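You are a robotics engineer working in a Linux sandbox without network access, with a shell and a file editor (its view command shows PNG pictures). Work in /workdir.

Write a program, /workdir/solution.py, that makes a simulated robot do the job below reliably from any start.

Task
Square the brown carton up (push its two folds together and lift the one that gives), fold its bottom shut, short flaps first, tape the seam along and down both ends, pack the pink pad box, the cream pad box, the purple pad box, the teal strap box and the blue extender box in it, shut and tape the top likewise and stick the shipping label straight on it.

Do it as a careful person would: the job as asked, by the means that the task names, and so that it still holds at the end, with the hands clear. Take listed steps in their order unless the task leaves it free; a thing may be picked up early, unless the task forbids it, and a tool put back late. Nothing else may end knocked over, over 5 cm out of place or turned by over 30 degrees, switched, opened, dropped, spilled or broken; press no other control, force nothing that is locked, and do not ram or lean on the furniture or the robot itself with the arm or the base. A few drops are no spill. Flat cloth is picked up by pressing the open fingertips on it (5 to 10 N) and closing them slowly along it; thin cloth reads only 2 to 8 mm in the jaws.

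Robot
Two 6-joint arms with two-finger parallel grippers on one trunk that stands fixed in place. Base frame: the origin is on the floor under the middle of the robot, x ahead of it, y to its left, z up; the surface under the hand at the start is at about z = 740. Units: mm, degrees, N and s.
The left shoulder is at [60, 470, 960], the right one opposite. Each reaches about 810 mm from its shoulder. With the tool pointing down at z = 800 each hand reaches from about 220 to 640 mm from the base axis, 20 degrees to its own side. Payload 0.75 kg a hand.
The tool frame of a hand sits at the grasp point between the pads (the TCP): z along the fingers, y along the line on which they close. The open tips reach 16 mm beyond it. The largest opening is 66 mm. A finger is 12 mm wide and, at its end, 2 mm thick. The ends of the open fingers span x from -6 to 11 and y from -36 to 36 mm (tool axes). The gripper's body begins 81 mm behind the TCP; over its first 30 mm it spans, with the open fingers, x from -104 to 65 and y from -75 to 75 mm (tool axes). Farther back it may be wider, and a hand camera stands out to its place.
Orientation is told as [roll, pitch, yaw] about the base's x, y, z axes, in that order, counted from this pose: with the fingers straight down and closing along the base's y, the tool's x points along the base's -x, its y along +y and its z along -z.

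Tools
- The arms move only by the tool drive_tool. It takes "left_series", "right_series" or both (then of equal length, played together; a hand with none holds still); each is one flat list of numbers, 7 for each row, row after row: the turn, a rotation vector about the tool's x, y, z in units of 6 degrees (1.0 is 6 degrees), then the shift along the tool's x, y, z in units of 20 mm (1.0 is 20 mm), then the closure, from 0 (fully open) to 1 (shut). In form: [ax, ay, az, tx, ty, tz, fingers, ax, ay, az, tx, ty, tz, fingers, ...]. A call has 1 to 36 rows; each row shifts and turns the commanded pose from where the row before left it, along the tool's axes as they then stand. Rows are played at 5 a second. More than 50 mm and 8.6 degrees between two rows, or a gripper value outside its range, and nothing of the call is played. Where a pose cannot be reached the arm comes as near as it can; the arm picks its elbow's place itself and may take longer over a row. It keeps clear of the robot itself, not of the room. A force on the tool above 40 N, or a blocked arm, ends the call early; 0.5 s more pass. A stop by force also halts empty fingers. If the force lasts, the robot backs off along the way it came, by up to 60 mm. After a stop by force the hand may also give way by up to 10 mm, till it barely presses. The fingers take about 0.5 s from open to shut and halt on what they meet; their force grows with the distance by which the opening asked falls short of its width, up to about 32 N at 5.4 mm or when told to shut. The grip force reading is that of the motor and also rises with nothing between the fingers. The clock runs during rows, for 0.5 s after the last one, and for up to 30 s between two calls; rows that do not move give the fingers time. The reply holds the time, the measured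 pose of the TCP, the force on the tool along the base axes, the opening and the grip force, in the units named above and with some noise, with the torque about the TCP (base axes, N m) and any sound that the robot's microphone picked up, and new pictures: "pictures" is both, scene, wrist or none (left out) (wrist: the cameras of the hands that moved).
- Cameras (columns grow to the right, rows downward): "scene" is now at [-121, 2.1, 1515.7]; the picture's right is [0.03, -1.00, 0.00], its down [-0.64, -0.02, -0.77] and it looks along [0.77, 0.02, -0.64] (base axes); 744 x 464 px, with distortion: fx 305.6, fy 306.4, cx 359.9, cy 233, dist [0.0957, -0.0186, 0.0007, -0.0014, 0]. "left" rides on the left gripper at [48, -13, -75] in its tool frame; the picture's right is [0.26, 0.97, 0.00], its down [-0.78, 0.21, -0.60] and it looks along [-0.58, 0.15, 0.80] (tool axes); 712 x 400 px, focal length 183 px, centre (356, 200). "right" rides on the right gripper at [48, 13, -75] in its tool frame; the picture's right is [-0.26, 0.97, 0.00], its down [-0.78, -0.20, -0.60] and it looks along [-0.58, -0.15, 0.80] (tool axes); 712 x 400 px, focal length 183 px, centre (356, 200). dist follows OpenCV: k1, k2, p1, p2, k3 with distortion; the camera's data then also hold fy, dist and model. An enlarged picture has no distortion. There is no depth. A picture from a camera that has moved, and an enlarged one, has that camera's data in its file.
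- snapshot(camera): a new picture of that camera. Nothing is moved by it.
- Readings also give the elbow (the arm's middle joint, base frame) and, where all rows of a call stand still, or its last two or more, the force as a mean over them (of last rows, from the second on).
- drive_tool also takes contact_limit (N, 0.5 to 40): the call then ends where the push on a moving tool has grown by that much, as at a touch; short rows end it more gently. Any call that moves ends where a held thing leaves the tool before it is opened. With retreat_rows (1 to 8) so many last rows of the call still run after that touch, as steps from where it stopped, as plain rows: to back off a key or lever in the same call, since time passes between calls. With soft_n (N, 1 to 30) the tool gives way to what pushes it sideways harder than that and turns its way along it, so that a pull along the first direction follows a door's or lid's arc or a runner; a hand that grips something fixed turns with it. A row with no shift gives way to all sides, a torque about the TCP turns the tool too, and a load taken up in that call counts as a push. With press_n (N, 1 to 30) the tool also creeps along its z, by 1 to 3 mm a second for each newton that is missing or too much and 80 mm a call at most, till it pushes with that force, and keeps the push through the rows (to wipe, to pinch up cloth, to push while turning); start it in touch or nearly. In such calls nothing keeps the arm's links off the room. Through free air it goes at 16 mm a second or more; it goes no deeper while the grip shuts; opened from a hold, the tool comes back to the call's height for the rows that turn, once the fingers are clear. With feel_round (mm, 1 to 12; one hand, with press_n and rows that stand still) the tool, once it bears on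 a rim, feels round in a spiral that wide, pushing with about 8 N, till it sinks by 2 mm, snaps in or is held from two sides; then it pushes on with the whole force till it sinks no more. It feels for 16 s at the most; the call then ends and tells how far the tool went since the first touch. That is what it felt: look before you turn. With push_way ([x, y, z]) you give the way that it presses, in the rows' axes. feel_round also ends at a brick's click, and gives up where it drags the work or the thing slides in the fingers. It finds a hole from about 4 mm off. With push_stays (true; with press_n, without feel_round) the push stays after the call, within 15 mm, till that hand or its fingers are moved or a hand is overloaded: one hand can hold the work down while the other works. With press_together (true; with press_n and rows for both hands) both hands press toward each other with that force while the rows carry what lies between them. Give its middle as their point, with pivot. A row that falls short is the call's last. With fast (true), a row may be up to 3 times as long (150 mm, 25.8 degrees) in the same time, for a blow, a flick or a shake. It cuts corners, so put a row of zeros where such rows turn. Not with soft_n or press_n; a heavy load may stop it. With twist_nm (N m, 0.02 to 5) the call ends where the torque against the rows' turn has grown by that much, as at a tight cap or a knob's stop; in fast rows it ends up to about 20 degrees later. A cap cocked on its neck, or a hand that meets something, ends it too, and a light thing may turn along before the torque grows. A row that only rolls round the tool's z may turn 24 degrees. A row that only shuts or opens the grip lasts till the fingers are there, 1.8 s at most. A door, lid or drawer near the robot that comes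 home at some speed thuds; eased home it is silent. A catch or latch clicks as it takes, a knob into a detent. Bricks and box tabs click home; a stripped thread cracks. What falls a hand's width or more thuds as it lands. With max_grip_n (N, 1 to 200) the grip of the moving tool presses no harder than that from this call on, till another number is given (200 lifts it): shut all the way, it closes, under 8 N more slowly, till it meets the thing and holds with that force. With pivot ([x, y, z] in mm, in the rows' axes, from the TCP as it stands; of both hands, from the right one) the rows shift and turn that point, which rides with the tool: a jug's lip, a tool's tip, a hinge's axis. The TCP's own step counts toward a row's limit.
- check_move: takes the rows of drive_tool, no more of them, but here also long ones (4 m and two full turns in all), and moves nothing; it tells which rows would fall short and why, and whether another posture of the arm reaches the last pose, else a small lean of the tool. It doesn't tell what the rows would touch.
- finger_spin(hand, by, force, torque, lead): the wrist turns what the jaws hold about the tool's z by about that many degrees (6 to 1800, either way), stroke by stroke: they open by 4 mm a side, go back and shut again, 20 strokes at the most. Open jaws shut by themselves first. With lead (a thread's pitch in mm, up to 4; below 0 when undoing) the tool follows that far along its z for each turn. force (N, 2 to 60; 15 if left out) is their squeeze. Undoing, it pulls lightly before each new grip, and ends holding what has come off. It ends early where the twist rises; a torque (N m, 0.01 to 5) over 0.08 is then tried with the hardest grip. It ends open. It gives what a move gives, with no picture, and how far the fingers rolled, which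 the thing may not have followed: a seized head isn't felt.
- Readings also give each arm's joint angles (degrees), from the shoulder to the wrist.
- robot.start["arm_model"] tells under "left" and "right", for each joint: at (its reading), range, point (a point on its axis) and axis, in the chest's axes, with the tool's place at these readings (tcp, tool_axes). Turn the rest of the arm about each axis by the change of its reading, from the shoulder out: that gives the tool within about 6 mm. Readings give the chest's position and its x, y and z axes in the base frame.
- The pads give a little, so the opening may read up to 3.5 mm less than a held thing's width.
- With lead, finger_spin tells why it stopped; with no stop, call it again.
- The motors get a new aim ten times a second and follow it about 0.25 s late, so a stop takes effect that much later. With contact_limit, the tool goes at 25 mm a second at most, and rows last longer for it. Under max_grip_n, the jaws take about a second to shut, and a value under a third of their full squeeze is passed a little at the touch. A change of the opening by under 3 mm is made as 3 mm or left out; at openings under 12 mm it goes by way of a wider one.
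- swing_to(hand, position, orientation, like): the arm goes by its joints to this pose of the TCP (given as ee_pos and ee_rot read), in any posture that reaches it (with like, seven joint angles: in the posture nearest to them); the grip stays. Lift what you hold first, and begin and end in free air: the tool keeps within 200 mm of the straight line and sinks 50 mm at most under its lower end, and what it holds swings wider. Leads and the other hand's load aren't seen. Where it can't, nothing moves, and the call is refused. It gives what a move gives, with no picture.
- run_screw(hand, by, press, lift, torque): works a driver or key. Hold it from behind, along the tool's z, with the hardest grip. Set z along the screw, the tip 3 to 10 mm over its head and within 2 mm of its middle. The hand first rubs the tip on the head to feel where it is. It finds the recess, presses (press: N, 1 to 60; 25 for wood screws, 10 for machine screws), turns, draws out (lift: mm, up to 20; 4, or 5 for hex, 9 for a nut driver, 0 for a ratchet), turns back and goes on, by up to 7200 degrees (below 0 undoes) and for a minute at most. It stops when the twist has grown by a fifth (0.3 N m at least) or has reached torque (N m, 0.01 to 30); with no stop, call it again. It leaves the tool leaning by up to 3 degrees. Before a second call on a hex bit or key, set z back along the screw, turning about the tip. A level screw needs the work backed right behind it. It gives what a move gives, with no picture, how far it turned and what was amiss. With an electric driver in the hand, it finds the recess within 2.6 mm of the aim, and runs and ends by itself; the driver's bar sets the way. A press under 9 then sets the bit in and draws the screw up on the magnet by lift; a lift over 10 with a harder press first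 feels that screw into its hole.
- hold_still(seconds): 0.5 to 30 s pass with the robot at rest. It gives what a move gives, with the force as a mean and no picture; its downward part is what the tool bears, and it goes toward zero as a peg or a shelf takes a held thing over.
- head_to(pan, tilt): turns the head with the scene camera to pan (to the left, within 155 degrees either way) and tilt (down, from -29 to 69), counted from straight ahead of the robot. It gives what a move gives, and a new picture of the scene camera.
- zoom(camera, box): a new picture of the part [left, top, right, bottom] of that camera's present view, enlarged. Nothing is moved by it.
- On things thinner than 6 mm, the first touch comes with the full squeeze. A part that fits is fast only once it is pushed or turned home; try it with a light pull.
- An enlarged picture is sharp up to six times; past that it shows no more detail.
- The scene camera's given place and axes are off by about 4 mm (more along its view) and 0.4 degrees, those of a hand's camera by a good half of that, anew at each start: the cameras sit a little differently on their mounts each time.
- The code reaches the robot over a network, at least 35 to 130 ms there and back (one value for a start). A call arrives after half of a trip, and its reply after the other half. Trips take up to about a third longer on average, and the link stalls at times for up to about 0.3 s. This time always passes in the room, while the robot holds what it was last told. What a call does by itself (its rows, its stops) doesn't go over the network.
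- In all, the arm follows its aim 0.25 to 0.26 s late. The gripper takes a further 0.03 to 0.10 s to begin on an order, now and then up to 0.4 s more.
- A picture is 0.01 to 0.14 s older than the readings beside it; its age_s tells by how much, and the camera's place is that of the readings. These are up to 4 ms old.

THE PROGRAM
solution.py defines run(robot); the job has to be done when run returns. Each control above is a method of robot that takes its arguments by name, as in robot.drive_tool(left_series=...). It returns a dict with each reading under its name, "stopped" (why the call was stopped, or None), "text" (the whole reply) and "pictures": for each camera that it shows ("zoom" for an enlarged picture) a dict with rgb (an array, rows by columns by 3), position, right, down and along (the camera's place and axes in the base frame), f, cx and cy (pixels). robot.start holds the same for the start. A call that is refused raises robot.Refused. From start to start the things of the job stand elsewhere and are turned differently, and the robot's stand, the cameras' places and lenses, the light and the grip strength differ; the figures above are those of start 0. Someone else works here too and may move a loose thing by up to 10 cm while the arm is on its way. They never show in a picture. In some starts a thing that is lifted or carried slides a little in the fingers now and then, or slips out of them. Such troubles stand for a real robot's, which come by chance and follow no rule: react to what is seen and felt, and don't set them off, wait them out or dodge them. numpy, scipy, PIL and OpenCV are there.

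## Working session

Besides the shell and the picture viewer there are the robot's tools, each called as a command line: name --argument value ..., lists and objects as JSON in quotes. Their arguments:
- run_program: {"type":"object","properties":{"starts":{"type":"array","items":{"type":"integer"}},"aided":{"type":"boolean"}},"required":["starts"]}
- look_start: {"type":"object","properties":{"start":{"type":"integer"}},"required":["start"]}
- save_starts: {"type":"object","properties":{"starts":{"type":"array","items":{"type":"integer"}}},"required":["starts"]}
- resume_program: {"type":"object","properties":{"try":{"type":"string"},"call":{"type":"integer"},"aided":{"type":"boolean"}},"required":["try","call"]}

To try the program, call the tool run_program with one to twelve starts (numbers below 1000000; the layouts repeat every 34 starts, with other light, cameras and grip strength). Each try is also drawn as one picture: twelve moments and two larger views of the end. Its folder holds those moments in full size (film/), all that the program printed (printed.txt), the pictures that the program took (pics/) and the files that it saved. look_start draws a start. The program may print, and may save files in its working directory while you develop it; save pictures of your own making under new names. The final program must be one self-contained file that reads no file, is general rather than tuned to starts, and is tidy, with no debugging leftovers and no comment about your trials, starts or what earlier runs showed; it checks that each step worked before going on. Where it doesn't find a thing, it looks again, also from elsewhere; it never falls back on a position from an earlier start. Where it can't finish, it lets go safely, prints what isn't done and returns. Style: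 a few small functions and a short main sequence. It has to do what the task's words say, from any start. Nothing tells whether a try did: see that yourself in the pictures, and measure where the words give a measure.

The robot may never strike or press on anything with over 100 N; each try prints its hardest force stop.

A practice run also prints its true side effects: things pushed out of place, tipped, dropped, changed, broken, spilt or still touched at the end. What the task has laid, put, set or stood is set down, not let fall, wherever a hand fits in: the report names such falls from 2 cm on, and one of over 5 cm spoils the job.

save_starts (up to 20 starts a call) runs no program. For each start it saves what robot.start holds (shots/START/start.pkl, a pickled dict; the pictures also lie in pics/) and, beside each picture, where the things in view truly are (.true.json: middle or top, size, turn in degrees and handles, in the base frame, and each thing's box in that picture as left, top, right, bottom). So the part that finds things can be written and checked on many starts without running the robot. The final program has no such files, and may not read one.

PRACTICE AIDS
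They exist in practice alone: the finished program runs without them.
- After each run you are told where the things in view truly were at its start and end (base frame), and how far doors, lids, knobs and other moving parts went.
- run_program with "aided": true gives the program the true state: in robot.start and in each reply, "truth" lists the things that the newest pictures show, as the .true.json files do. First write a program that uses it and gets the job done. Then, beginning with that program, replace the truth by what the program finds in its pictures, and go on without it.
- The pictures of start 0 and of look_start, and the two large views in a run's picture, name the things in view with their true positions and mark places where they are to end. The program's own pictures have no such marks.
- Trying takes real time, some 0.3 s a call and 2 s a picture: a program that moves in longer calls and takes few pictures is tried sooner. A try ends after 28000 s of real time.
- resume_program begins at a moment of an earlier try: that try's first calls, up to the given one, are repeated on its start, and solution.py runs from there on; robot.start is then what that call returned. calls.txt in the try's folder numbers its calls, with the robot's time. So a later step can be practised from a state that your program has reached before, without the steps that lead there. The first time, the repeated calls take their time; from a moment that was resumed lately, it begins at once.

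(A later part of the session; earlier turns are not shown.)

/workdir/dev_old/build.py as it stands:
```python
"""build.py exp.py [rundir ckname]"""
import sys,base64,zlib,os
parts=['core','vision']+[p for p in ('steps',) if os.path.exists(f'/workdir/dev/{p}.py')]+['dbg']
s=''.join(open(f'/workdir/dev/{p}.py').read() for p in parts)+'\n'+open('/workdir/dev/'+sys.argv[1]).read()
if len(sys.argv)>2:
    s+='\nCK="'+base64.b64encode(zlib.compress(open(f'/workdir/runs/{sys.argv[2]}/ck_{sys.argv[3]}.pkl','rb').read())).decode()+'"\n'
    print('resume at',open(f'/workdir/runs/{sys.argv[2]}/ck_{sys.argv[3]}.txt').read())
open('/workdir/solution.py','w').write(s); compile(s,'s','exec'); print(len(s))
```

```bash
cd /workdir; ls; wc -l dev/*.py solution.py; cat dev/build.py; cat dev/dbg.py
```

```text
dev
dev_ctx6
dev_old
pics
runs
shots
solution.py
start0
view
    11 dev/build.py
    33 dev/clear.py
   402 dev/core.py
    77 dev/dbg.py
     7 dev/kpl.py
    12 dev/mont.py
    24 dev/off.py
   304 dev/plan.py
   502 dev/steps.py
   316 dev/vision.py
     9 dev/x1.py
    22 dev/x2.py
     4 dev/x3.py
    16 dev/x4.py
     5 dev/x5.py
     1 dev/x6.py
  1605 solution.py
  3350 total
"""build.py 'stage code' [rundir ckname]   (stage code is python run with g; ck('name') saves a checkpoint)"""
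import sys,base64,zlib,os,glob
s=''.join(open(f'/workdir/dev/{p}.py').read() for p in ('core','vision','plan','steps','dbg'))
code=sys.argv[1]
if code.endswith('.py'): code=open('/workdir/dev/'+code).read()
s+='\nCODE='+repr(code)+'\nCK=None\n'
if len(sys.argv)>2:
    d=sorted(glob.glob(f'/workdir/runs/{sys.argv[2]}*'))[0]
    s+='CK="'+base64.b64encode(zlib.compress(open(f'{d}/ck_{sys.argv[3]}.pkl','rb').read())).decode()+'"\n'
    print('resume',os.path.basename(d),'at',open(f'{d}/ck_{sys.argv[3]}.txt').read())
open('/workdir/solution.py','w').write(s); compile(s,'s','exec'); compile(code,'c','exec')


import json, time, pickle, traceback
np.set_printoptions(precision=1,suppress=True,linewidth=200)
G=None
def note(*a):
    with open('log.txt','a') as f: print(f"[{G.n if G else 0}]",*a,file=f)
class DRig(Rig):
    def __init__(s,robot):
        s.n=0; s.truth={}; s.seen=[]; s.reply=robot.start; s.took(robot.start); super().__init__(robot)
    def took(s,r):
        if 'truth' in r: s.seen=[t['name'] for t in r['truth']]
        for t in r.get('truth',[]): s.truth[t['name']]=t
    def call(s,name,**kw):
        s.n+=1
        try: r=super().call(name,**kw)
        except Failed as e:
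            s.n-=1; note('REFUSED',name,str(e)[:300]); raise
        s.took(r)
        if 'left_ee_pos' in r:
            s.reply=r
            if name in('drive_tool','hold_still','swing_to') and not r['stopped']:
                with open('kp.txt','a') as f:
                    for h,a in s.arms.items():
                        if h+'_series' in kw or kw.get('hand')==h: print(h,name,*np.round(np.r_[inverse(h,*a.told,a.flipped),inverse(h,*a.read,a.flipped),a.force,r[h+'_torque']],3).tolist(),file=f)
            extra=[l[:260] for l in r['text'].split('\n') if not l.startswith(('clock','left_','right_','chest','head pan','stops so far','left joints','right joints'))]
            if extra and name!='head_to': note('  !',name,extra)
        return r
    def show(s,tag,*arms):
        note(f"{tag}",*[f"{a.hand[0].upper()} p{a.pose[0]} e{a.pose[0]-a.goal[0]} er{rotvec(a.pose[1]@a.goal[1].T)} F{a.force.round()} w{a.width}" for a in arms or s.arms.values()])
    def peek(s,P,half=250):
        return s.zoom([P+half*d for d in (Y,-Y)],margin=0)
def state(g):
    T=g.truth; c=T.get('brown carton',{})
    return ' '.join(map(str,['C' if 'brown carton' in g.seen else 'C(old)',c.get('centre'),c.get('yaw'),'tilt',c.get('tilt'),*[f"{n[13:].replace(' flap','').replace('bottom','b').replace('top','t').replace(' ','.')}={T[n]['now']:.0f}" for n in sorted(g.seen) if 'now' in T[n] and (abs(T[n]['now'])>3 or 'wall' in n)]]))
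def thing(g,key):
    return ' '.join(('' if n in g.seen else 'OLD ')+f"{t['centre']} yaw {t.get('yaw')} tilt {t.get('tilt')}" for n,t in g.truth.items() if key in n)
def savepic(name,rgb): cv2.imwrite(name,np.ascontiguousarray(rgb[:,:,::-1]))
def ck(name,**st):
    g=G
    d={k:v for k,v in g.__dict__.items() if k not in('robot','arms','left','right','scene','reply')}
    d['reply']={k:v for k,v in g.reply.items() if k!='pictures'}
    d['_arms']={h:dict(a.__dict__) for h,a in g.arms.items()}
    d['_scene']={k:v for k,v in g.scene.__dict__.items() if k not in('rgb','colour')}; d['_shape']=g.scene.rgb.shape
    pickle.dump((d,st),open(f'ck_{name}.pkl','wb')); open(f'ck_{name}.txt','w').write(f"{g.n} {g.reply['clock']}")
    note(f"CK {name} t={g.reply['clock']}",state(g))
def restore(robot):
    import base64,zlib
    d,st=pickle.loads(zlib.decompress(base64.b64decode(CK)))
    g=DRig.__new__(DRig); DRig.__init__(g,robot); arms=g.arms; g.__dict__.update(d)
    for h in HANDS: arms[h].__dict__.update(d['_arms'][h])
    g.scene=View.__new__(View); g.scene.__dict__.update(d['_scene']); g.scene.rgb=np.zeros(d['_shape'],np.uint8)
    return g,st
def run(robot):
    global G
    G,st=restore(robot) if CK else (DRig(robot),{})
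    env=globals(); env.update(st); env.update(g=G,rig=G,robot=robot)
    try: exec(CODE,env)
    except Exception as e:
        note('EXC',traceback.format_exc()[-900:]); print('EXC',repr(e)[:200]); G.show('at exc'); note(state(G))
        try: G.snap('scene')
        except Exception: pass

def gunlog(g,rim=None,R=None,grip=None):
    if 'red tape gun' not in g.truth: return f'w {g.right.width} F {norm(g.right.force):.0f} miss {g.right.miss[:3]@R if rim is not None else 0}'
    A=g.right; T=g.truth['red tape gun']; O,ax=held_gun(A,grip or GUN_GRIP)
    c,h=np.array(T['centre']),np.array(T['handles'][0]); d=unit(c-h); n=unit(np.cross(d,ax[:,1])); a=turn(n,-10.6)@d; b=np.cross(n,a)
    s=f"pivot {np.degrees(np.arcsin(a@ax[:,2])):.1f} O-err {ax.T@(c+37*a+8.5*b-O)} w {A.width} {'' if 'red tape gun' in g.seen else 'OLD'}"
    if rim is None: return s
    C=g.truth['brown carton']
    return f"w {A.width} true {(R.T@(c+141*a-51.5*b-rim)).round()} mine {(R.T@(O+ax@ROLLER-rim)).round()} F {norm(A.force):.0f} C {C['centre'][:2]} {C['yaw']}"
def away(g,rim,R,grip):
    p,Q=gun_on(rim,R,-LONG-45,-30,40,grip); g.go(g.right,(p,Q),gun_on(rim,R,-LONG-45,70,30,grip),gun_on(rim,R,LONG,110,10,grip),step=15)
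def inspect(g,rim,R):
    g.shift(g.left,70*Z); w=rim+R@vec(-LONG,0,-25); p=w+R@vec(-120,0,70)
    g.swing(g.left,p,aim(w-p,R[:,1])@turn(Y,20),(False,True)); v=g.snap('left')
    g.zoom([w+R@vec(0,a,b) for a in(-90,90) for b in(-60,50)],v)
```

```bash
cd /workdir; cat dev/core.py
```

```text
"""Erect a carton, tape its bottom, pack it, tape its top and label it.

Lengths are in mm, angles in degrees. A pose is (position, rotation matrix) in the base frame.
"""
import cv2
import numpy as np
from scipy.spatial.transform import Rotation

HANDS = ("left", "right")
X, Y, Z = np.eye(3)
TABLE, FREE_AIR = 740.0, 1090.0
DOWN = np.diag([-1.0, 1.0, -1.0])
SHOULDER = {"left": np.array([60.0, 470.0, 960.0]), "right": np.array([60.0, -470.0, 960.0])}
MIRROR = {"left": np.array([-1, 1, 1, -1, 1, -1]), "right": np.ones(6)}
JOINT_RANGE = np.array([[-175, -104, 2, -175, -105, -175], [175, 70, 178, 175, 126, 175]])
OPEN, SHUT = 0.0, 1.0


class Failed(Exception):
    """A step of the job could not be done."""


class Refused(Failed):
    """The robot would not make a move."""


# ---------------------------------------------------------------- geometry

def vec(*values):
    return np.array(values, float)


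def norm(v):
    return float(np.linalg.norm(v))


def unit(v):
    return np.asarray(v, float) / norm(v)


def sin(deg):
    return np.sin(np.radians(deg))


def cos(deg):
    return np.cos(np.radians(deg))


def wrap(deg, period=360):
    return (deg + period / 2) % period - period / 2


def heading(v):
    return float(np.degrees(np.arctan2(v[1], v[0])))


def spin(rotvec):
    return cv2.Rodrigues(np.radians(np.asarray(rotvec, float)))[0]


def turn(axis, deg):
    return spin(unit(axis) * deg)


def rotvec(R):
    return Rotation.from_matrix(R).as_rotvec(degrees=True)


def aim(z, y):
    """Tool axes with the fingers along z, closing as nearly as possible along y."""
    z = unit(z)
    y = unit(y - np.dot(y, z) * z)
    return np.column_stack([np.cross(y, z), y, z])


def between(a, b, share):
    return a[0] + (b[0] - a[0]) * share, a[1] @ spin(rotvec(a[1].T @ b[1]) * share)


def forward(hand, q):
    R = turn(Z, q[0]) @ turn(Y, q[1])
    elbow = SHOULDER[hand] + R @ vec(60, 0, 300)
    R = R @ turn(Y, q[2])
    wrist = elbow + 300 * R[:, 2]
    R = R @ turn(Z, q[3]) @ turn(Y, q[4]) @ turn(Z, q[5])
    return wrist + 200 * R[:, 2], R


def inverse(hand, p, R, flipped=False):
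    """Joint angles for a pose; out of reach, those of the stretched arm."""
    w = p - 200 * R[:, 2] - SHOULDER[hand]
    upper, fore = np.hypot(60, 300), 300.0
    d = min(norm(w), upper + fore - 0.01)
    lean = np.degrees(np.arctan2(np.hypot(w[0], w[1]), w[2]))
    shoulder = lean - np.degrees(np.arccos((upper**2 + d**2 - fore**2) / (2 * upper * d)) + np.arctan2(60, 300))
    forearm = lean + np.degrees(np.arccos((fore**2 + d**2 - upper**2) / (2 * fore * d)))
    M = (turn(Z, heading(w)) @ turn(Y, forearm)).T @ R
    roll, pitch, twist = heading(M[:, 2]), np.degrees(np.arccos(np.clip(M[2, 2], -1, 1))), heading([-M[2, 0], M[2, 1]])
    if flipped:
        roll, pitch, twist = wrap(roll + 180), -pitch, wrap(twist + 180)
    return vec(heading(w), shoulder, forearm - shoulder, roll, pitch, twist)


def slack(hand, p, R, flipped=False):
    """Degrees left to the nearest joint limit, to the stretched elbow or to the straight wrist."""
    q = inverse(hand, p, R, flipped)
    return min((q - JOINT_RANGE[0]).min(), (JOINT_RANGE[1] - q).min(), q[2] - 20, abs(q[4]) - 5)


def ease(hand, way, flipped):
    """The least slack along straight lines through some poses."""
    poses = [between(a, b, k / 6) for a, b in zip(way, way[1:]) for k in range(6)] + [way[-1][:2]]
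    jump = np.abs(np.diff([inverse(hand, *pose, flipped) for pose in poses], axis=0)).max(initial=0)
    return min(slack(hand, *pose, flipped) for pose in poses) - max(0, jump - 60)


def comfort(hand, poses):
    """The least slack over some poses, in the posture that suits them best."""
    return max(min(slack(hand, *pose[:2], flipped) for pose in poses) for flipped in (False, True))


def rising(hand, pose, flipped):
    """Poses from this one up into the free air: straight up if the arm can do that, else with the wrist held still."""
    path = [(pose[0] + up * Z, pose[1]) for up in np.arange(0, max(1, FREE_AIR + 35 - pose[0][2]), 35)]
    if ease(hand, [path[0], path[-1]], flipped) > 8:
        return path
    q, path = inverse(hand, *pose[:2], flipped), path[:1]
    while path[-1][0][2] < FREE_AIR and len(path) < 16:
        p = path[-1][0]
        slopes = np.column_stack([forward(hand, q + d)[0] - p for d in np.eye(6)[:3]])
        out = (p - SHOULDER[hand]) * vec(1, 1, 0)
        drift = np.clip(35 - norm(out) / 10, -16, 16) * np.interp(p[2], [900, 1100], [0.25, 1])
        step = np.linalg.solve(slopes, 32 * Z + drift * unit(out))
        q[:3] += step / max(1, np.abs(step).max() / 7)
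        path.append(forward(hand, q))
    return path


# ---------------------------------------------------------------- the robot

class Arm:
    """One arm: its calibration, its last reading and the pose that it is told to hold."""

    def __init__(self, hand):
        self.hand = hand
        self.errors = np.zeros(15)  # joint zeros, place of the base, turn and shift of the camera
        self.closure, self.sense = OPEN, np.zeros(6)

    def update(self, reply):
        get = lambda name: np.array(reply[f"{self.hand}_{name}"], float)
        self.read = get("ee_pos"), Rotation.from_euler("xyz", get("ee_rot"), degrees=True).as_matrix() @ DOWN
        self.joints = np.delete(get("joint angles"), 2) * MIRROR[self.hand]
        self.force, self.width = get("force"), float(get("gripper_width"))
        self.flipped = self.joints[4] < 0

    def corrected(self, read, joints, errors):
        (p0, R0), (p1, R1) = forward(self.hand, joints), forward(self.hand, joints + errors[:6])
        return read[0] + p1 - p0 + errors[6:9], R1 @ R0.T @ read[1]

    @property
    def pose(self):
        return self.corrected(self.read, self.joints, self.errors)

    def rest(self):
        """Takes the measured pose as the commanded one, as the robot does after a stop."""
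        self.told, self.goal, self.aimed, self.trim = self.read, self.pose, self.joints, np.zeros(6)

    @property
    def miss(self):
        """The shift and the turn that would take the tool to its goal."""
        return np.r_[self.goal[0] - self.pose[0], rotvec(self.goal[1] @ self.pose[1].T)]

    def order(self, p, R, flipped):
        """What to ask for, against zero errors, sag and friction, so that the tool truly gets to (p, R)."""
        q = inverse(self.hand, p + self.trim[:3] - self.errors[6:9], spin(self.trim[3:]) @ R, flipped) - self.errors[:6]
        q = np.clip(q, *(JOINT_RANGE + [[2, 2, 14, 2, 1.5, 2], [-2] * 6]))
        self.sense = np.clip(self.sense + (q - self.aimed) / 0.15, -1, 1)
        self.goal, self.aimed = (p, R), q
        height = lambda q: (lambda p, R: p[2] - 100 * R[2, 2])(*forward(self.hand, q))
        lever = np.array([height(q) - height(q + d) for d in np.eye(6)]) / np.radians(1000)
        sag = vec(0, 3, 0, 3.3, 3.3, 0) * lever + vec(0, -0.2, 0.5, 0, 0, 0)
        friction = vec(0.2, 0.35 + 1.25 * abs(lever[1]), 0.45, 0.18, 0.2, 0.2)
        return forward(self.hand, q - sag + friction * self.sense)


class Rig:
    """Moves the arms to true poses in the base frame and takes calibrated pictures."""

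    def __init__(self, robot):
        self.robot = robot
        self.arms = {hand: Arm(hand) for hand in HANDS}
        self.left, self.right = self.arms.values()
        self.scene_errors = np.zeros(6)
        self.white, self.places, self.attempt = {}, {}, 0
        self.scene = self.edge = self.gun_home = None
        for arm in self.arms.values():
            arm.update(robot.start)
            arm.rest()

    def call(self, name, **args):
        try:
            reply = getattr(self.robot, name)(**args)
        except self.robot.Refused as refusal:
            raise Refused(str(refusal)) from None
        if "left_ee_pos" in reply:
            for arm in self.arms.values():
                arm.update(reply)
        return reply

    def drive(self, arms, name, **args):
        """Makes a call that moves these arms, and fails if they did not get through it. Returns the sounds heard."""
        try:
            reply = self.call(name, **args)
            if reply["stopped"] or "out of reach" in reply["text"]:
                raise Failed(f"a move was cut short: {reply['stopped'] or 'out of reach'}")
        except Failed:
            for arm in arms:
                arm.rest()
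            raise
        return [word for line in reply["text"].splitlines() if line.startswith("heard:") for word in line.replace(",", " ").split()[1:]]

    def swing(self, arm, p, R, flips=(False,)):
        """Takes the arm by its joints to a pose, in the nearest of these postures, arching over the lower of the two ends."""
        start = arm.joints
        end = min((inverse(arm.hand, p, R, flipped) for flipped in flips), key=lambda q: norm(q - start))
        legs = int(np.abs(end - start).max() // (65 if start[4] * end[4] > 0 else 35)) + 1
        shares, done, floor = np.linspace(0, 1, legs + 1)[1:].tolist(), 0.0, min(arm.pose[0][2], p[2])
        arm.trim = np.zeros(6)
        while shares:
            q = start + (end - start) * shares[0]
            while shares[0] < 1 and forward(arm.hand, q)[0][2] < floor and q[1] > JOINT_RANGE[0, 1] + 10:
                q[1] -= 3
            arm.told = arm.order(*forward(arm.hand, q), q[4] < 0)
            like = np.insert(q * MIRROR[arm.hand], 2, 0)
            angles = Rotation.from_matrix(arm.told[1] @ DOWN).as_euler("xyz", degrees=True)
            try:
                self.drive([arm], "swing_to", hand=arm.hand, position=arm.told[0].tolist(), orientation=angles.tolist(), like=like.tolist())
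                done = shares.pop(0)
            except Refused:
                if (shares[0] - done) * legs < 0.2:
                    raise
                shares.insert(0, (done + shares[0]) / 2)

    def play(self, paths, **options):
        """Plays one pose a row for each arm in paths. Returns the sounds heard."""
        count, heard = max(map(len, paths.values())), []
        for first in range(0, count, 36):
            series = {}
            for arm, path in paths.items():
                rows = series[f"{arm.hand}_series"] = []
                for i in range(first, min(count, first + 36)):
                    p, R, *closure = path[min(i, len(path) - 1)]
                    arm.closure = closure[0] if closure else arm.closure
                    p, R = arm.order(p, R, arm.flipped)
                    shift, twist = arm.told[1].T @ (p - arm.told[0]), rotvec(arm.told[1].T @ R)
                    shift, twist = shift / max(1, norm(shift) / 49.5), twist / max(1, norm(twist) / 8.5)
                    arm.told = arm.told[0] + arm.told[1] @ shift, arm.told[1] @ spin(twist)
                    rows += [*(twist / 6).tolist(), *(shift / 20).tolist(), float(arm.closure)]
            heard += self.drive(paths, "drive_tool", **series, **options)
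        return heard

    def move(self, ways, step=40, **options):
        """Takes each arm along straight lines through its list of poses, all in time with each other."""
        paths = {arm: [arm.goal] for arm in ways}
        for leg in range(max(map(len, ways.values()))):
            ends = {arm: way[min(leg, len(way) - 1)] for arm, way in ways.items()}
            starts = {arm: path[-1] for arm, path in paths.items()}
            rows = max(max(norm(ends[a][0] - starts[a][0]) / step, norm(rotvec(starts[a][1].T @ ends[a][1])) / 7.5) for a in ways)
            rows = max(1, int(np.ceil(rows)))
            for arm, end in ends.items():
                paths[arm] += [(*between(starts[arm], end, (i + 1) / rows), *end[2:]) for i in range(rows)]
        return self.play({arm: path[1:] for arm, path in paths.items()}, **options)

    def go(self, arm, *way, **options):
        return self.move({arm: way}, **options)

    def shift(self, arm, by, **options):
        return self.go(arm, (arm.goal[0] + by, arm.goal[1]), **options)

    def leave(self, *arms):
        """Lifts the arms into the free air."""
        paths = {arm: rising(arm.hand, arm.goal, arm.flipped)[1:] for arm in arms if arm.goal[0][2] < FREE_AIR}
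        if paths:
            self.play(paths)

    def enter(self, ways):
        """Brings each arm from above to the first of its poses, in the posture that suits them all."""
        self.leave(*ways)
        paths = {}
        for arm, way in ways.items():
            flipped = ease(arm.hand, way, True) > ease(arm.hand, way, False)
            paths[arm] = [(*pose, *way[0][2:]) for pose in rising(arm.hand, way[0], flipped)[::-1]]
            self.swing(arm, *paths[arm][0][:2], [flipped])
        return self.play(paths)

    def settle(self, *arms, within=1.5, tries=3, ways=1):
        """Trims the command till the soft joints have truly brought each tool to its goal, in these ways of the six."""
        for _ in range(tries):
            off = [arm for arm in arms if norm(arm.miss * ways) > within]
            if not off:
                break
            for arm in off:
                arm.trim = np.clip(arm.trim + 0.8 * arm.miss * ways, -20, 20)
            self.play({arm: [arm.goal] * 2 for arm in off})

    def press_in(self, poses, depths, lag):
        """Takes arms through poses(depth), depth by depth, till they trail by lag in all or meet a firm push. Returns that depth."""
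        for depth in depths:
            self.move({arm: [pose] for arm, pose in poses(depth).items()}, step=5)
            ways = {arm: unit(pose[0] - arm.goal[0]) for arm, pose in poses(depth + 1).items()}
            note(f"   press {depth}", [(round(arm.miss[:3] @ way), round(norm(arm.force))) for arm, way in ways.items()])
            if sum(arm.miss[:3] @ way for arm, way in ways.items()) > lag or max(norm(arm.force) for arm in ways) > 31:
                break
        return depth

    def grip(self, arm, closure, **options):
        self.play({arm: [(*arm.goal, closure)] * 3}, **options)
        return arm.width

    def look_ahead(self):
        self.scene = View(self, "scene", self.call("head_to", pan=0, tilt=45)["pictures"]["scene"])

    def snap(self, camera):
        return View(self, camera, self.call("snapshot", camera=camera)["pictures"][camera])

    def zoom(self, points, view=None, margin=0.12):
        """An enlarged picture of the part of a camera's view that holds these points."""
        view = view or self.scene
        pixels, size = view.project(points), np.array(view.rgb.shape[1::-1])
        middle, span = (pixels.max(0) + pixels.min(0)) / 2, np.ptp(pixels, axis=0)
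        half = size / 2 * np.clip((span / size).max() * (1 + 2 * margin), 1 / 6, 0.9)
        middle = np.clip(middle, half, size - half)
        box = [int(round(c)) for c in (*(middle - half), *(middle + half))]
        return View(self, view.camera, self.call("zoom", camera=view.camera, box=box)["pictures"]["zoom"])


# ---------------------------------------------------------------- pictures

class View:
    """A picture, with its colours balanced and its camera put where it truly is."""

    def __init__(self, rig, camera, picture):
        self.camera, self.rgb = camera, picture["rgb"]
        self.focal = vec(picture["f"], picture.get("fy", picture["f"]))
        self.centre = vec(picture["cx"], picture["cy"]) - 0.5
        self.dist = np.array(picture.get("dist", np.zeros(5)), float)
        axes = np.column_stack([picture["right"], picture["down"], picture["along"]])
        self.given = np.array(picture["position"], float), Rotation.from_matrix(axes).as_matrix()
        self.arm = rig.arms.get(camera)
        if self.arm:
            self.read, self.joints = self.arm.read, self.arm.joints
        self.place(self.arm.errors if self.arm else rig.scene_errors)
        if camera not in rig.white:
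            rig.white[camera] = white_of(self.rgb)
        self.colour = cv2.GaussianBlur(self.rgb.astype(np.float32), (0, 0), 0.8) / rig.white[camera]

    def place(self, errors):
        p, R = self.given
        if self.arm:
            self.tool = self.arm.corrected(self.read, self.joints, errors)
            carry = self.tool[1] @ self.read[1].T
            p, R = self.tool[0] + carry @ (p - self.read[0]), carry @ R
        self.eye, self.axes = p + R @ errors[-3:], R @ spin(errors[-6:-3])

    def project(self, points):
        local = (np.reshape(points, (-1, 3)) - self.eye) @ self.axes
        xy = local[:, :2] / np.maximum(local[:, 2:], 1.0)
        r2 = np.minimum((xy**2).sum(1, keepdims=True), 3.0)
        return self.centre + self.focal * xy * (1 + self.dist[0] * r2 + self.dist[1] * r2**2)

    def onto(self, pixels, z):
        """The points at height z that these pixels show."""
        xy = seen = (np.reshape(pixels, (-1, 2)) - self.centre) / self.focal
        for _ in range(6):
            r2 = (xy**2).sum(1, keepdims=True)
            xy = seen / (1 + self.dist[0] * r2 + self.dist[1] * r2**2)
        rays = np.c_[xy, np.ones(len(xy))] @ self.axes.T
        return self.eye + rays * (z - self.eye[2]) / np.minimum(rays[:, 2:], -1e-3)

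    def sample(self, image, pixels):
        """Values of an image at these pixels; not a number outside it."""
        maps = np.reshape(pixels, (-1, np.shape(pixels)[-2], 2)).astype(np.float32)
        values = cv2.remap(image, maps[..., 0], maps[..., 1], cv2.INTER_LINEAR, borderValue=(np.nan,) * 3)
        return values.reshape(np.shape(pixels)[:-1] + image.shape[2:])


def white_of(rgb):
    """The camera's colour cast, from the grey room that fills most of a wide picture."""
    pixels = cv2.blur(rgb.astype(np.float32), (5, 5)).reshape(-1, 3) + 1
    pixels = pixels[(pixels.mean(1) > np.percentile(pixels.mean(1), 50)) & (pixels.max(1) < 250)]
    tint = np.log(pixels / pixels[:, 1:2])
    grey = np.median(tint, axis=0)
    for reach in (0.2, 0.1, 0.05):
        near = np.abs(tint - grey).max(1) < reach
        grey = np.median(tint[near], axis=0) if near.any() else grey
    return (np.exp(grey) * np.median(pixels[near, 1] if near.any() else pixels[:, 1])).astype(np.float32)


def tints(colour):
    """Brightness, red against blue, and green against both."""
    r, g, b = np.moveaxis(np.log(np.maximum(colour, 0) + 0.02), -1, 0)
    return colour.max(-1), r - b, g - (r + b) / 2
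```

```bash
cd /workdir; cat dev/vision.py
```

```text
TINTS = {"grey": (0, 0), "card": (0.55, 0.06), "tape": (1.3, 0.15), "red": (1.1, -0.5), "board": (-0.13, 0.12),
         "pink": (0.18, -0.17), "cream": (0.13, 0.03), "purple": (-0.16, -0.24), "teal": (-0.47, 0.19), "blue": (-0.6, -0.04)}


class Target:
    """How a kind of thing stands out in a picture: where it is, where it may be hidden, and a signal for its edges."""

    def __init__(self, view, kind):
        self.view = view
        light, warm, green = tints(view.colour)
        names = np.array(list(TINTS))[np.argmin([(warm - w)**2 + 3 * (green - g)**2 for w, g in TINTS.values()], axis=0)]
        pale = np.isin(names, ("grey", "cream"))
        hidden = (light < 0.2) | np.isin(names, list(GOODS) if kind == "board" else [])
        if kind == "white":
            mask, signal, hidden = pale & (light > 0.7), view.colour[..., 2], hidden & False
        else:
            mask = np.isin(names, [kind, {"card": "tape", "red": "pink"}.get(kind, kind)])
            signal = np.mean(view.colour, -1) * (np.dstack([warm, green]) @ (unit(TINTS[kind] * vec(1, 3))))
            if kind == "cream":
                lit = (pale & (light > 0.85)).astype(np.float32)
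                glare = pale & (light * cv2.blur(lit, (240, 240)) > 1.07 * cv2.blur(light * lit, (240, 240)))
                mask, signal = mask | glare, np.where(glare, 0.15, signal)
        self.layers = np.dstack([mask & ~hidden, hidden, signal]).astype(np.float32)


def search(target, solids, guess, radius, turns):
    """The place within radius of the guess, at one of these turns, whose outline best covers the thing. With a score up to 1."""
    view, level = target.view, TABLE + np.vstack(solids)[:, 2].mean()
    size = np.linalg.norm(np.vstack(solids), axis=1).max() * 1.3 + 30
    cell = max(2.5, size / 45, radius / 90)
    half, small = int((radius + size) / cell), int(size / cell)
    grid = np.stack(np.meshgrid(*[np.arange(-half, half + 1) * cell] * 2), -1)
    points = np.dstack([grid + guess[:2], np.full(grid.shape[:2], level)])
    mask, hidden, _ = np.moveaxis(view.sample(target.layers, view.project(points).reshape(grid.shape)), -1, 0)
    seen = np.nan_to_num(2 * mask + hidden - 1)
    best = -1.0, guess
    for yaw in guess[2] + np.array(turns):
        cover = np.zeros((2 * small + 1,) * 2, np.float32)
        for solid in placed(solids, *guess[:2], yaw):
            shadow = view.eye[:2] + (solid - view.eye)[:, :2] * (level - view.eye[2]) / (solid[:, 2:] - view.eye[2])
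            cv2.fillConvexPoly(cover, cv2.convexHull(np.round((shadow - guess[:2]) / cell + small).astype(np.int32)), 1)
        ring = cv2.dilate(cover, np.ones((7, 7), np.uint8)) - cover
        score = cv2.filter2D(seen, -1, cover / cover.sum() - ring / max(ring.sum(), 1)) / 2 - (np.linalg.norm(grid, axis=-1) > radius)
        at = np.unravel_index(score.argmax(), score.shape)
        if score[at] > best[0]:
            best = score[at], vec(*(guess[:2] + grid[at]), yaw)
    return best[1], best[0]


def outline(view, solids, spacing=7):
    """Points on the outline of some convex solids, as blends of two corners, with outward normals."""
    corners, first = np.vstack(solids), np.cumsum([0] + [len(s) for s in solids])
    pixels = np.clip(view.project(corners), -3000, 3000)
    cover = np.zeros(view.rgb.shape[:2], np.uint8)
    rows = []
    for a, b in zip(first, first[1:]):
        hull = a + cv2.convexHull(pixels[a:b].astype(np.float32), returnPoints=False)[:, 0]
        cv2.fillConvexPoly(cover, np.round(pixels[hull] * 16).astype(np.int32), 1, shift=4)
        for i, j in zip(hull, np.roll(hull, -1)):
            side = pixels[j] - pixels[i]
            count = int(min(norm(side), 1500) / spacing)
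            rows += [(i, j, (k + 0.5) / count, side[1] / norm(side), -side[0] / norm(side)) for k in range(count)]
    rows = np.reshape(rows, (-1, 5))
    blend = np.zeros((len(rows), len(corners)))
    blend[np.arange(len(rows)), rows[:, 0].astype(int)] = 1 - rows[:, 2]
    blend[np.arange(len(rows)), rows[:, 1].astype(int)] = rows[:, 2]
    if not len(rows):
        return blend, rows[:, 3:]
    beyond = view.project(blend @ corners)[:, None] + rows[:, None, 3:] * vec(2, 5)[:, None]
    free = view.sample(cover.astype(np.float32), beyond).max(1) < 0.5
    return blend[free], rows[free, 3:]


def find_edges(target, solids, reach):
    """Matches the solids' outline with the thing's edges in the picture, within reach pixels."""
    blend, normals = outline(target.view, solids)
    if not len(blend):
        return blend, normals, normals, 0
    pixels = target.view.project(blend @ np.vstack(solids))
    steps = np.arange(-reach - 4, reach + 4.1, 0.5)
    mask, hidden, signal = np.moveaxis(target.view.sample(target.layers, pixels[:, None] + normals[:, None] * steps[:, None]), -1, 0)
    fall = np.nan_to_num(signal[:, 6:-10] - signal[:, 10:-6])
    plain = (mask[:, :-16] > 0.5) & (mask[:, 16:] < 0.5) & (hidden[:, 16:] < 0.5)
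    score = np.where(plain, fall, 0) / (1 + (steps[8:-8] / reach) ** 2)
    best = score[:, 1:-1].argmax(1) + 1
    a, b, c = (fall[np.arange(len(best)), best + k] for k in (-1, 0, 1))
    offset = steps[8 + best] + 0.25 * np.clip((a - c) / np.minimum(a - 2 * b + c, -1e-6), -2, 2)
    good = score.max(1) > 0.02
    in_sight = good | (hidden[:, len(steps) // 2 + 8] < 0.5)
    return blend[good], normals[good], (pixels + normals * offset[:, None])[good], in_sight.sum()


def fit(targets, shape, start, spread, reaches=(25, 12, 6, 4), prepare=None, expected=None):
    """Adjusts the parameters of shape (a list of convex solids) till its outline lies on the edges seen.

    spread tells how far each may be from what is expected. Returns them, and the share of the
    outline in sight that then matches, for each picture.
    """
    values, spread = np.array(start, float), np.array(spread, float)
    expected = values.copy() if expected is None else expected

    def misses(values):
        if prepare:
            prepare(values)
        corners = np.vstack(shape(values))
        return [((t.view.project(blend @ corners) - seen) * normals).sum(1) for t, (blend, normals, seen, _) in zip(targets, edges)]

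    for reach in reaches:
        if prepare:
            prepare(values)
        edges = [find_edges(t, shape(values), reach) for t in targets]
        for _ in range(3):
            miss = np.concatenate(misses(values))
            slopes = np.column_stack([(np.concatenate(misses(values + d)) - miss) * 100 for d in np.diag(spread / 100)])
            scale = reach / 5
            weight = 0.3 / (scale**2 + miss**2)
            values += spread * np.linalg.solve((slopes.T * weight) @ slopes + np.eye(len(values)),
                                               -(slopes.T * weight) @ miss - (values - expected) / spread)
    return values, [(np.abs(m) < 2.5).sum() / max(e[3], 12) for m, e in zip(misses(values), edges)]


# ---------------------------------------------------------------- the things

LONG, WIDE, DEEP, FLAP = 123.5, 88.5, 50.5, 86.5  # the carton's outer half sizes, and a flap's length
UNDER = {"bottom": FLAP, "top": 3.5}  # how high its walls are off the table with this side up
GOODS = {"pink": (105, 52, 38), "cream": (105, 52, 38), "purple": (105, 52, 38), "teal": (75, 45, 32), "blue": (75, 45, 32)}
BOARD, LABEL = (350, 170, 8), (114, 76, 1)
GUN_LEVEL, LABEL_LEVEL = 29.0, 74.0  # above the table


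def moved(solids, p, R=np.eye(3)):
    return [solid @ R.T + p for solid in solids]


def placed(solids, x, y, yaw, z=TABLE):
    return moved(solids, vec(x, y, z), turn(Z, yaw))


def frame(place, z=TABLE):
    return vec(*place[:2], z), turn(Z, place[2])


def block(xs, ys, zs):
    return np.array([(x, y, z) for x in xs for y in ys for z in zs], float)


def cuboid(length, width, height, foot=0.0):
    return [block((-length / 2, length / 2), (-width / 2, width / 2), (foot, foot + height))]


def gun_parts():
    """The tape gun's red core and handle, from the middle of its roll, with x along the handle to the nose."""
    core = np.array([(36 * cos(a), 36 * sin(a), 26) for a in range(0, 360, 15)])
    return [core, np.vstack([block((-187, -59), (-37, -17), (-15, 13)), block((-189, -57), (-34.5, -19.5), (-17, 15))])]


def flat_carton():
    """The upper faces of the flat carton. x runs from fold to fold, the raised one ahead."""
    def sheet(x0, x1, half, z0, z1):
        return np.array([(x, y, z) for x, z in ((x0, z0), (x1, z1)) for y in (-half, half)], float)
    return [sheet(-206, -35, 47, 7.5, 13.5), sheet(-202.5, -38, 133.5, 7.5, 13.5), sheet(-35, 206, 51, 13.5, 13.5),
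            sheet(-32, 202.5, 137, 13.5, 13.5), sheet(-202.5, 32, 137, 3.5, 3.5), sheet(38, 202.5, 133.5, 3.5, 9.5)]


def carton(under, over):
    """The squared carton on the table, from below the middle of its walls, with flaps that stand out by so much below and above."""
    def ring(inset, low, high):
        return np.vstack([block((inset - 120, 120 - inset), (-WIDE, WIDE), (low, high)),
                          block((-LONG, LONG), (inset - 85, 85 - inset), (low + 4, high - 4))])
    return [ring(0, under, under + 2 * DEEP), ring(3.5, 0, under + 2 * DEEP + over)]


def ajar_flap(under):
    """The near long flap, standing a little inward."""
    return moved([block((3.5 - LONG, LONG - 3.5), (-3.5, 0), (0, FLAP))], vec(0, 3.5 - WIDE, under + 2 * DEEP), turn(X, -22))


def lying_carton(angle=90.0, far=FLAP):
    """The carton as a tube on its side, with its end walls raised by angle."""
    def laid(x, y, z):
        inner = np.clip(y, -85, 85)
        return x + inner * cos(angle), z - FLAP - DEEP, 3.5 + (inner + 85) * sin(angle) + y - inner
    return [np.column_stack(laid(*solid.T)) for solid in carton(FLAP, far)]


SHAPES = {  # how each thing is seen
    "flat carton": ("card", flat_carton()),
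    "lying carton": ("card", lying_carton()),
    "lying taped carton": ("card", lying_carton(far=3.5)),
    **{f"carton with its {side} {state}": ("card", solids) for side, under in UNDER.items() for state, solids in (
        ("open", carton(under, FLAP)), ("ajar", carton(under, 3.5) + ajar_flap(under)), ("shut", carton(under, 3.5)))},
    "tape gun": ("red", moved(gun_parts(), GUN_LEVEL * Z)),
    "goods board": ("board", cuboid(*BOARD)),
    "label": ("white", cuboid(*LABEL, LABEL_LEVEL)),
    "stuck label": ("white", cuboid(*LABEL, UNDER["top"] + 2 * DEEP + 1)),
    **{name: (name, cuboid(*size, 4)) for name, size in GOODS.items()}}


def locate(view, name, guess, radius, turns=40, solids=None):
    """The place (x, y, heading) of a thing within radius of a guess in one picture, or None."""
    target, solids = Target(view, SHAPES[name][0]), solids or SHAPES[name][1]
    place, score = search(target, solids, guess, radius, np.arange(-turns, turns + 1, 8))
    place, score = search(target, solids, place, 25, np.arange(-6, 7, 2))
    scale = view.focal[0] / norm(view.eye - frame(place)[0])
    fits = [fit([target], lambda v: placed(solids, *v), start, [8, 8, 5], np.ceil(scale * vec(10, 5, 2) + 2)) for start in (place, guess)]
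    place, (match,) = max(fits, key=lambda found: found[1])
    note(f"  locate {name} {view.camera} {place} score {score:.2f} match {match:.2f}")
    return place if score > 0.3 and match > (0.45 if "carton" in name else 0.55) else None


def find(rig, name, guess=None, radius=110, turns=40, free=HANDS):
    """Finds a thing with the scene camera; failing that, with the free hands parked, then with their cameras."""
    guess = np.array(rig.places[name] if guess is None else guess, float)
    corners = np.vstack(placed(SHAPES[name][1], *guess))
    around = np.vstack([corners + radius * way for way in (X, -X, Y, -Y)])

    def views():
        yield rig.zoom(around, margin=0)
        park(rig, *free)
        yield rig.zoom(around, margin=0)
        for hand in free:
            rig.swing(rig.arms[hand], *next(survey_poses(rig.arms[hand], frame(guess, corners[:, 2].max())[0])))
            yield rig.snap(hand)
            park(rig, hand)

    for view in views():
        place = locate(view, name, guess, radius, turns)
        if place is not None:
            rig.places[name] = place
            return place
    raise Failed(f"the {name} was not found")


def find_opened(rig, guess):
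    """The place of the carton that lies on its side, and the angle to which its end walls have risen."""
    target = Target(rig.zoom(np.vstack(placed(cuboid(620, 400, 180), *guess)), margin=0), "card")
    trials = [(*search(target, lying_carton(angle), guess, 160, range(-20, 21, 10)), angle) for angle in (2, 15, 30, 50, 70, 90, 110)]
    place, score, angle = max(trials, key=lambda trial: trial[1])
    values, (match,) = fit([target], lambda v: placed(lying_carton(v[3]), *v[:3]), [*place, angle], [15, 15, 6, 12], (25, 15, 8, 4))
    note(f"  opened {values} score {score:.2f} match {match:.2f} | {state(rig)}")
    if match < 0.45:
        raise Failed("the carton was not found")
    return values[:3], values[3]


def table_edge(view):
    """The x at which the bright table begins."""
    xs = np.arange(130, 380, 4)
    light = view.sample(tints(view.colour)[0], view.project(block(xs, range(-450, 300, 10), (TABLE,))).reshape(len(xs), -1, 2))
    return xs[np.cumsum(np.nansum(np.sign(light - 0.62), axis=1)).argmin()] + 2.0


def apart(a, b):
    """How far the ends of a thing have moved between two places."""
    return norm((a - b)[:2]) + 1.5 * abs(wrap(a[2] - b[2]))


# ---------------------------------------------------------------- calibration

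def park(rig, *hands):
    rig.leave(*(rig.arms[hand] for hand in hands))
    for hand in hands:
        side = np.sign(SHOULDER[hand][1])
        rig.swing(rig.arms[hand], vec(220, 400 * side, 1100), turn(Z, -20 * side) @ DOWN)


def survey_poses(arm, middle):
    """Four unlike postures from which a hand's camera sees a place."""
    out = (middle - SHOULDER[arm.hand]) * vec(1, 1, 0)
    ahead, side = unit(out), np.cross(Z, unit(out))
    for back, aside, height, twist in ((30, 0, 270, 0), (50, 120, 240, 50), (140, 0, 340, 0), (50, -110, 240, -50)):
        p = middle - (back + 0.85 * max(0, norm(out) - 560)) * ahead + aside * side + height * Z
        yield p, aim(middle - p, side) @ turn(Z, twist) @ turn(Y, 10)


def calibrate(rig):
    """Finds the joints' zero errors and the cameras' mounting errors from many views of the flat carton."""
    park(rig, *HANDS)
    rig.look_ahead()
    place = find(rig, "flat carton", (440, -150, -90), 230)
    targets = [Target(rig.zoom(np.vstack(placed(flat_carton(), *place))), "card")]
    for arm in rig.arms.values():
        for pose in survey_poses(arm, frame(place)[0]):
            rig.swing(arm, *pose)
            targets.append(Target(rig.snap(arm.hand), "card"))
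        park(rig, arm.hand)
    if apart(place, find(rig, "flat carton")) > 8:
        raise Failed("the flat carton has been moved")
    parts = {"scene": slice(3, 9), "left": slice(9, 24), "right": slice(24, 39)}

    def prepare(values):
        for t in targets:
            t.view.place(values[parts[t.view.camera]])

    arm_spread = [2, 0.5, 0.5, 3, 2, 3, 2.5, 2.5, 1.5, 0.25, 0.25, 0.25, 2, 2, 2]
    values, match = fit(targets, lambda v: placed(flat_carton(), *v[:3]), [*place] + [0] * 36,
                        [20, 20, 3, 0.4, 0.4, 0.4, 4, 4, 6] + 2 * arm_spread, (45, 30, 20, 12, 6, 4, 3), prepare)
    note(f"  calibrate {np.round(match, 2).tolist()} {values}")
    if np.mean(match) < 0.6:
        raise Failed("the cameras' pictures do not agree")
    rig.scene_errors, rig.left.errors, rig.right.errors = (values[part] for part in parts.values())
    for arm in rig.arms.values():
        arm.goal = arm.pose


def survey(rig):
    """Finds all the things of the job."""
    rig.edge = table_edge(rig.snap("scene"))
    x, y, _ = find(rig, "flat carton")
    board = find(rig, "goods board", (x, y + 360, 0), 170)
    for name in GOODS:
        find(rig, name, board, 190, 88)
    find(rig, "tape gun", (x + 40, y - 300, 0), 190, 48)
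    find(rig, "label", (x + 220, y - 130, 0), 160, 48)
```

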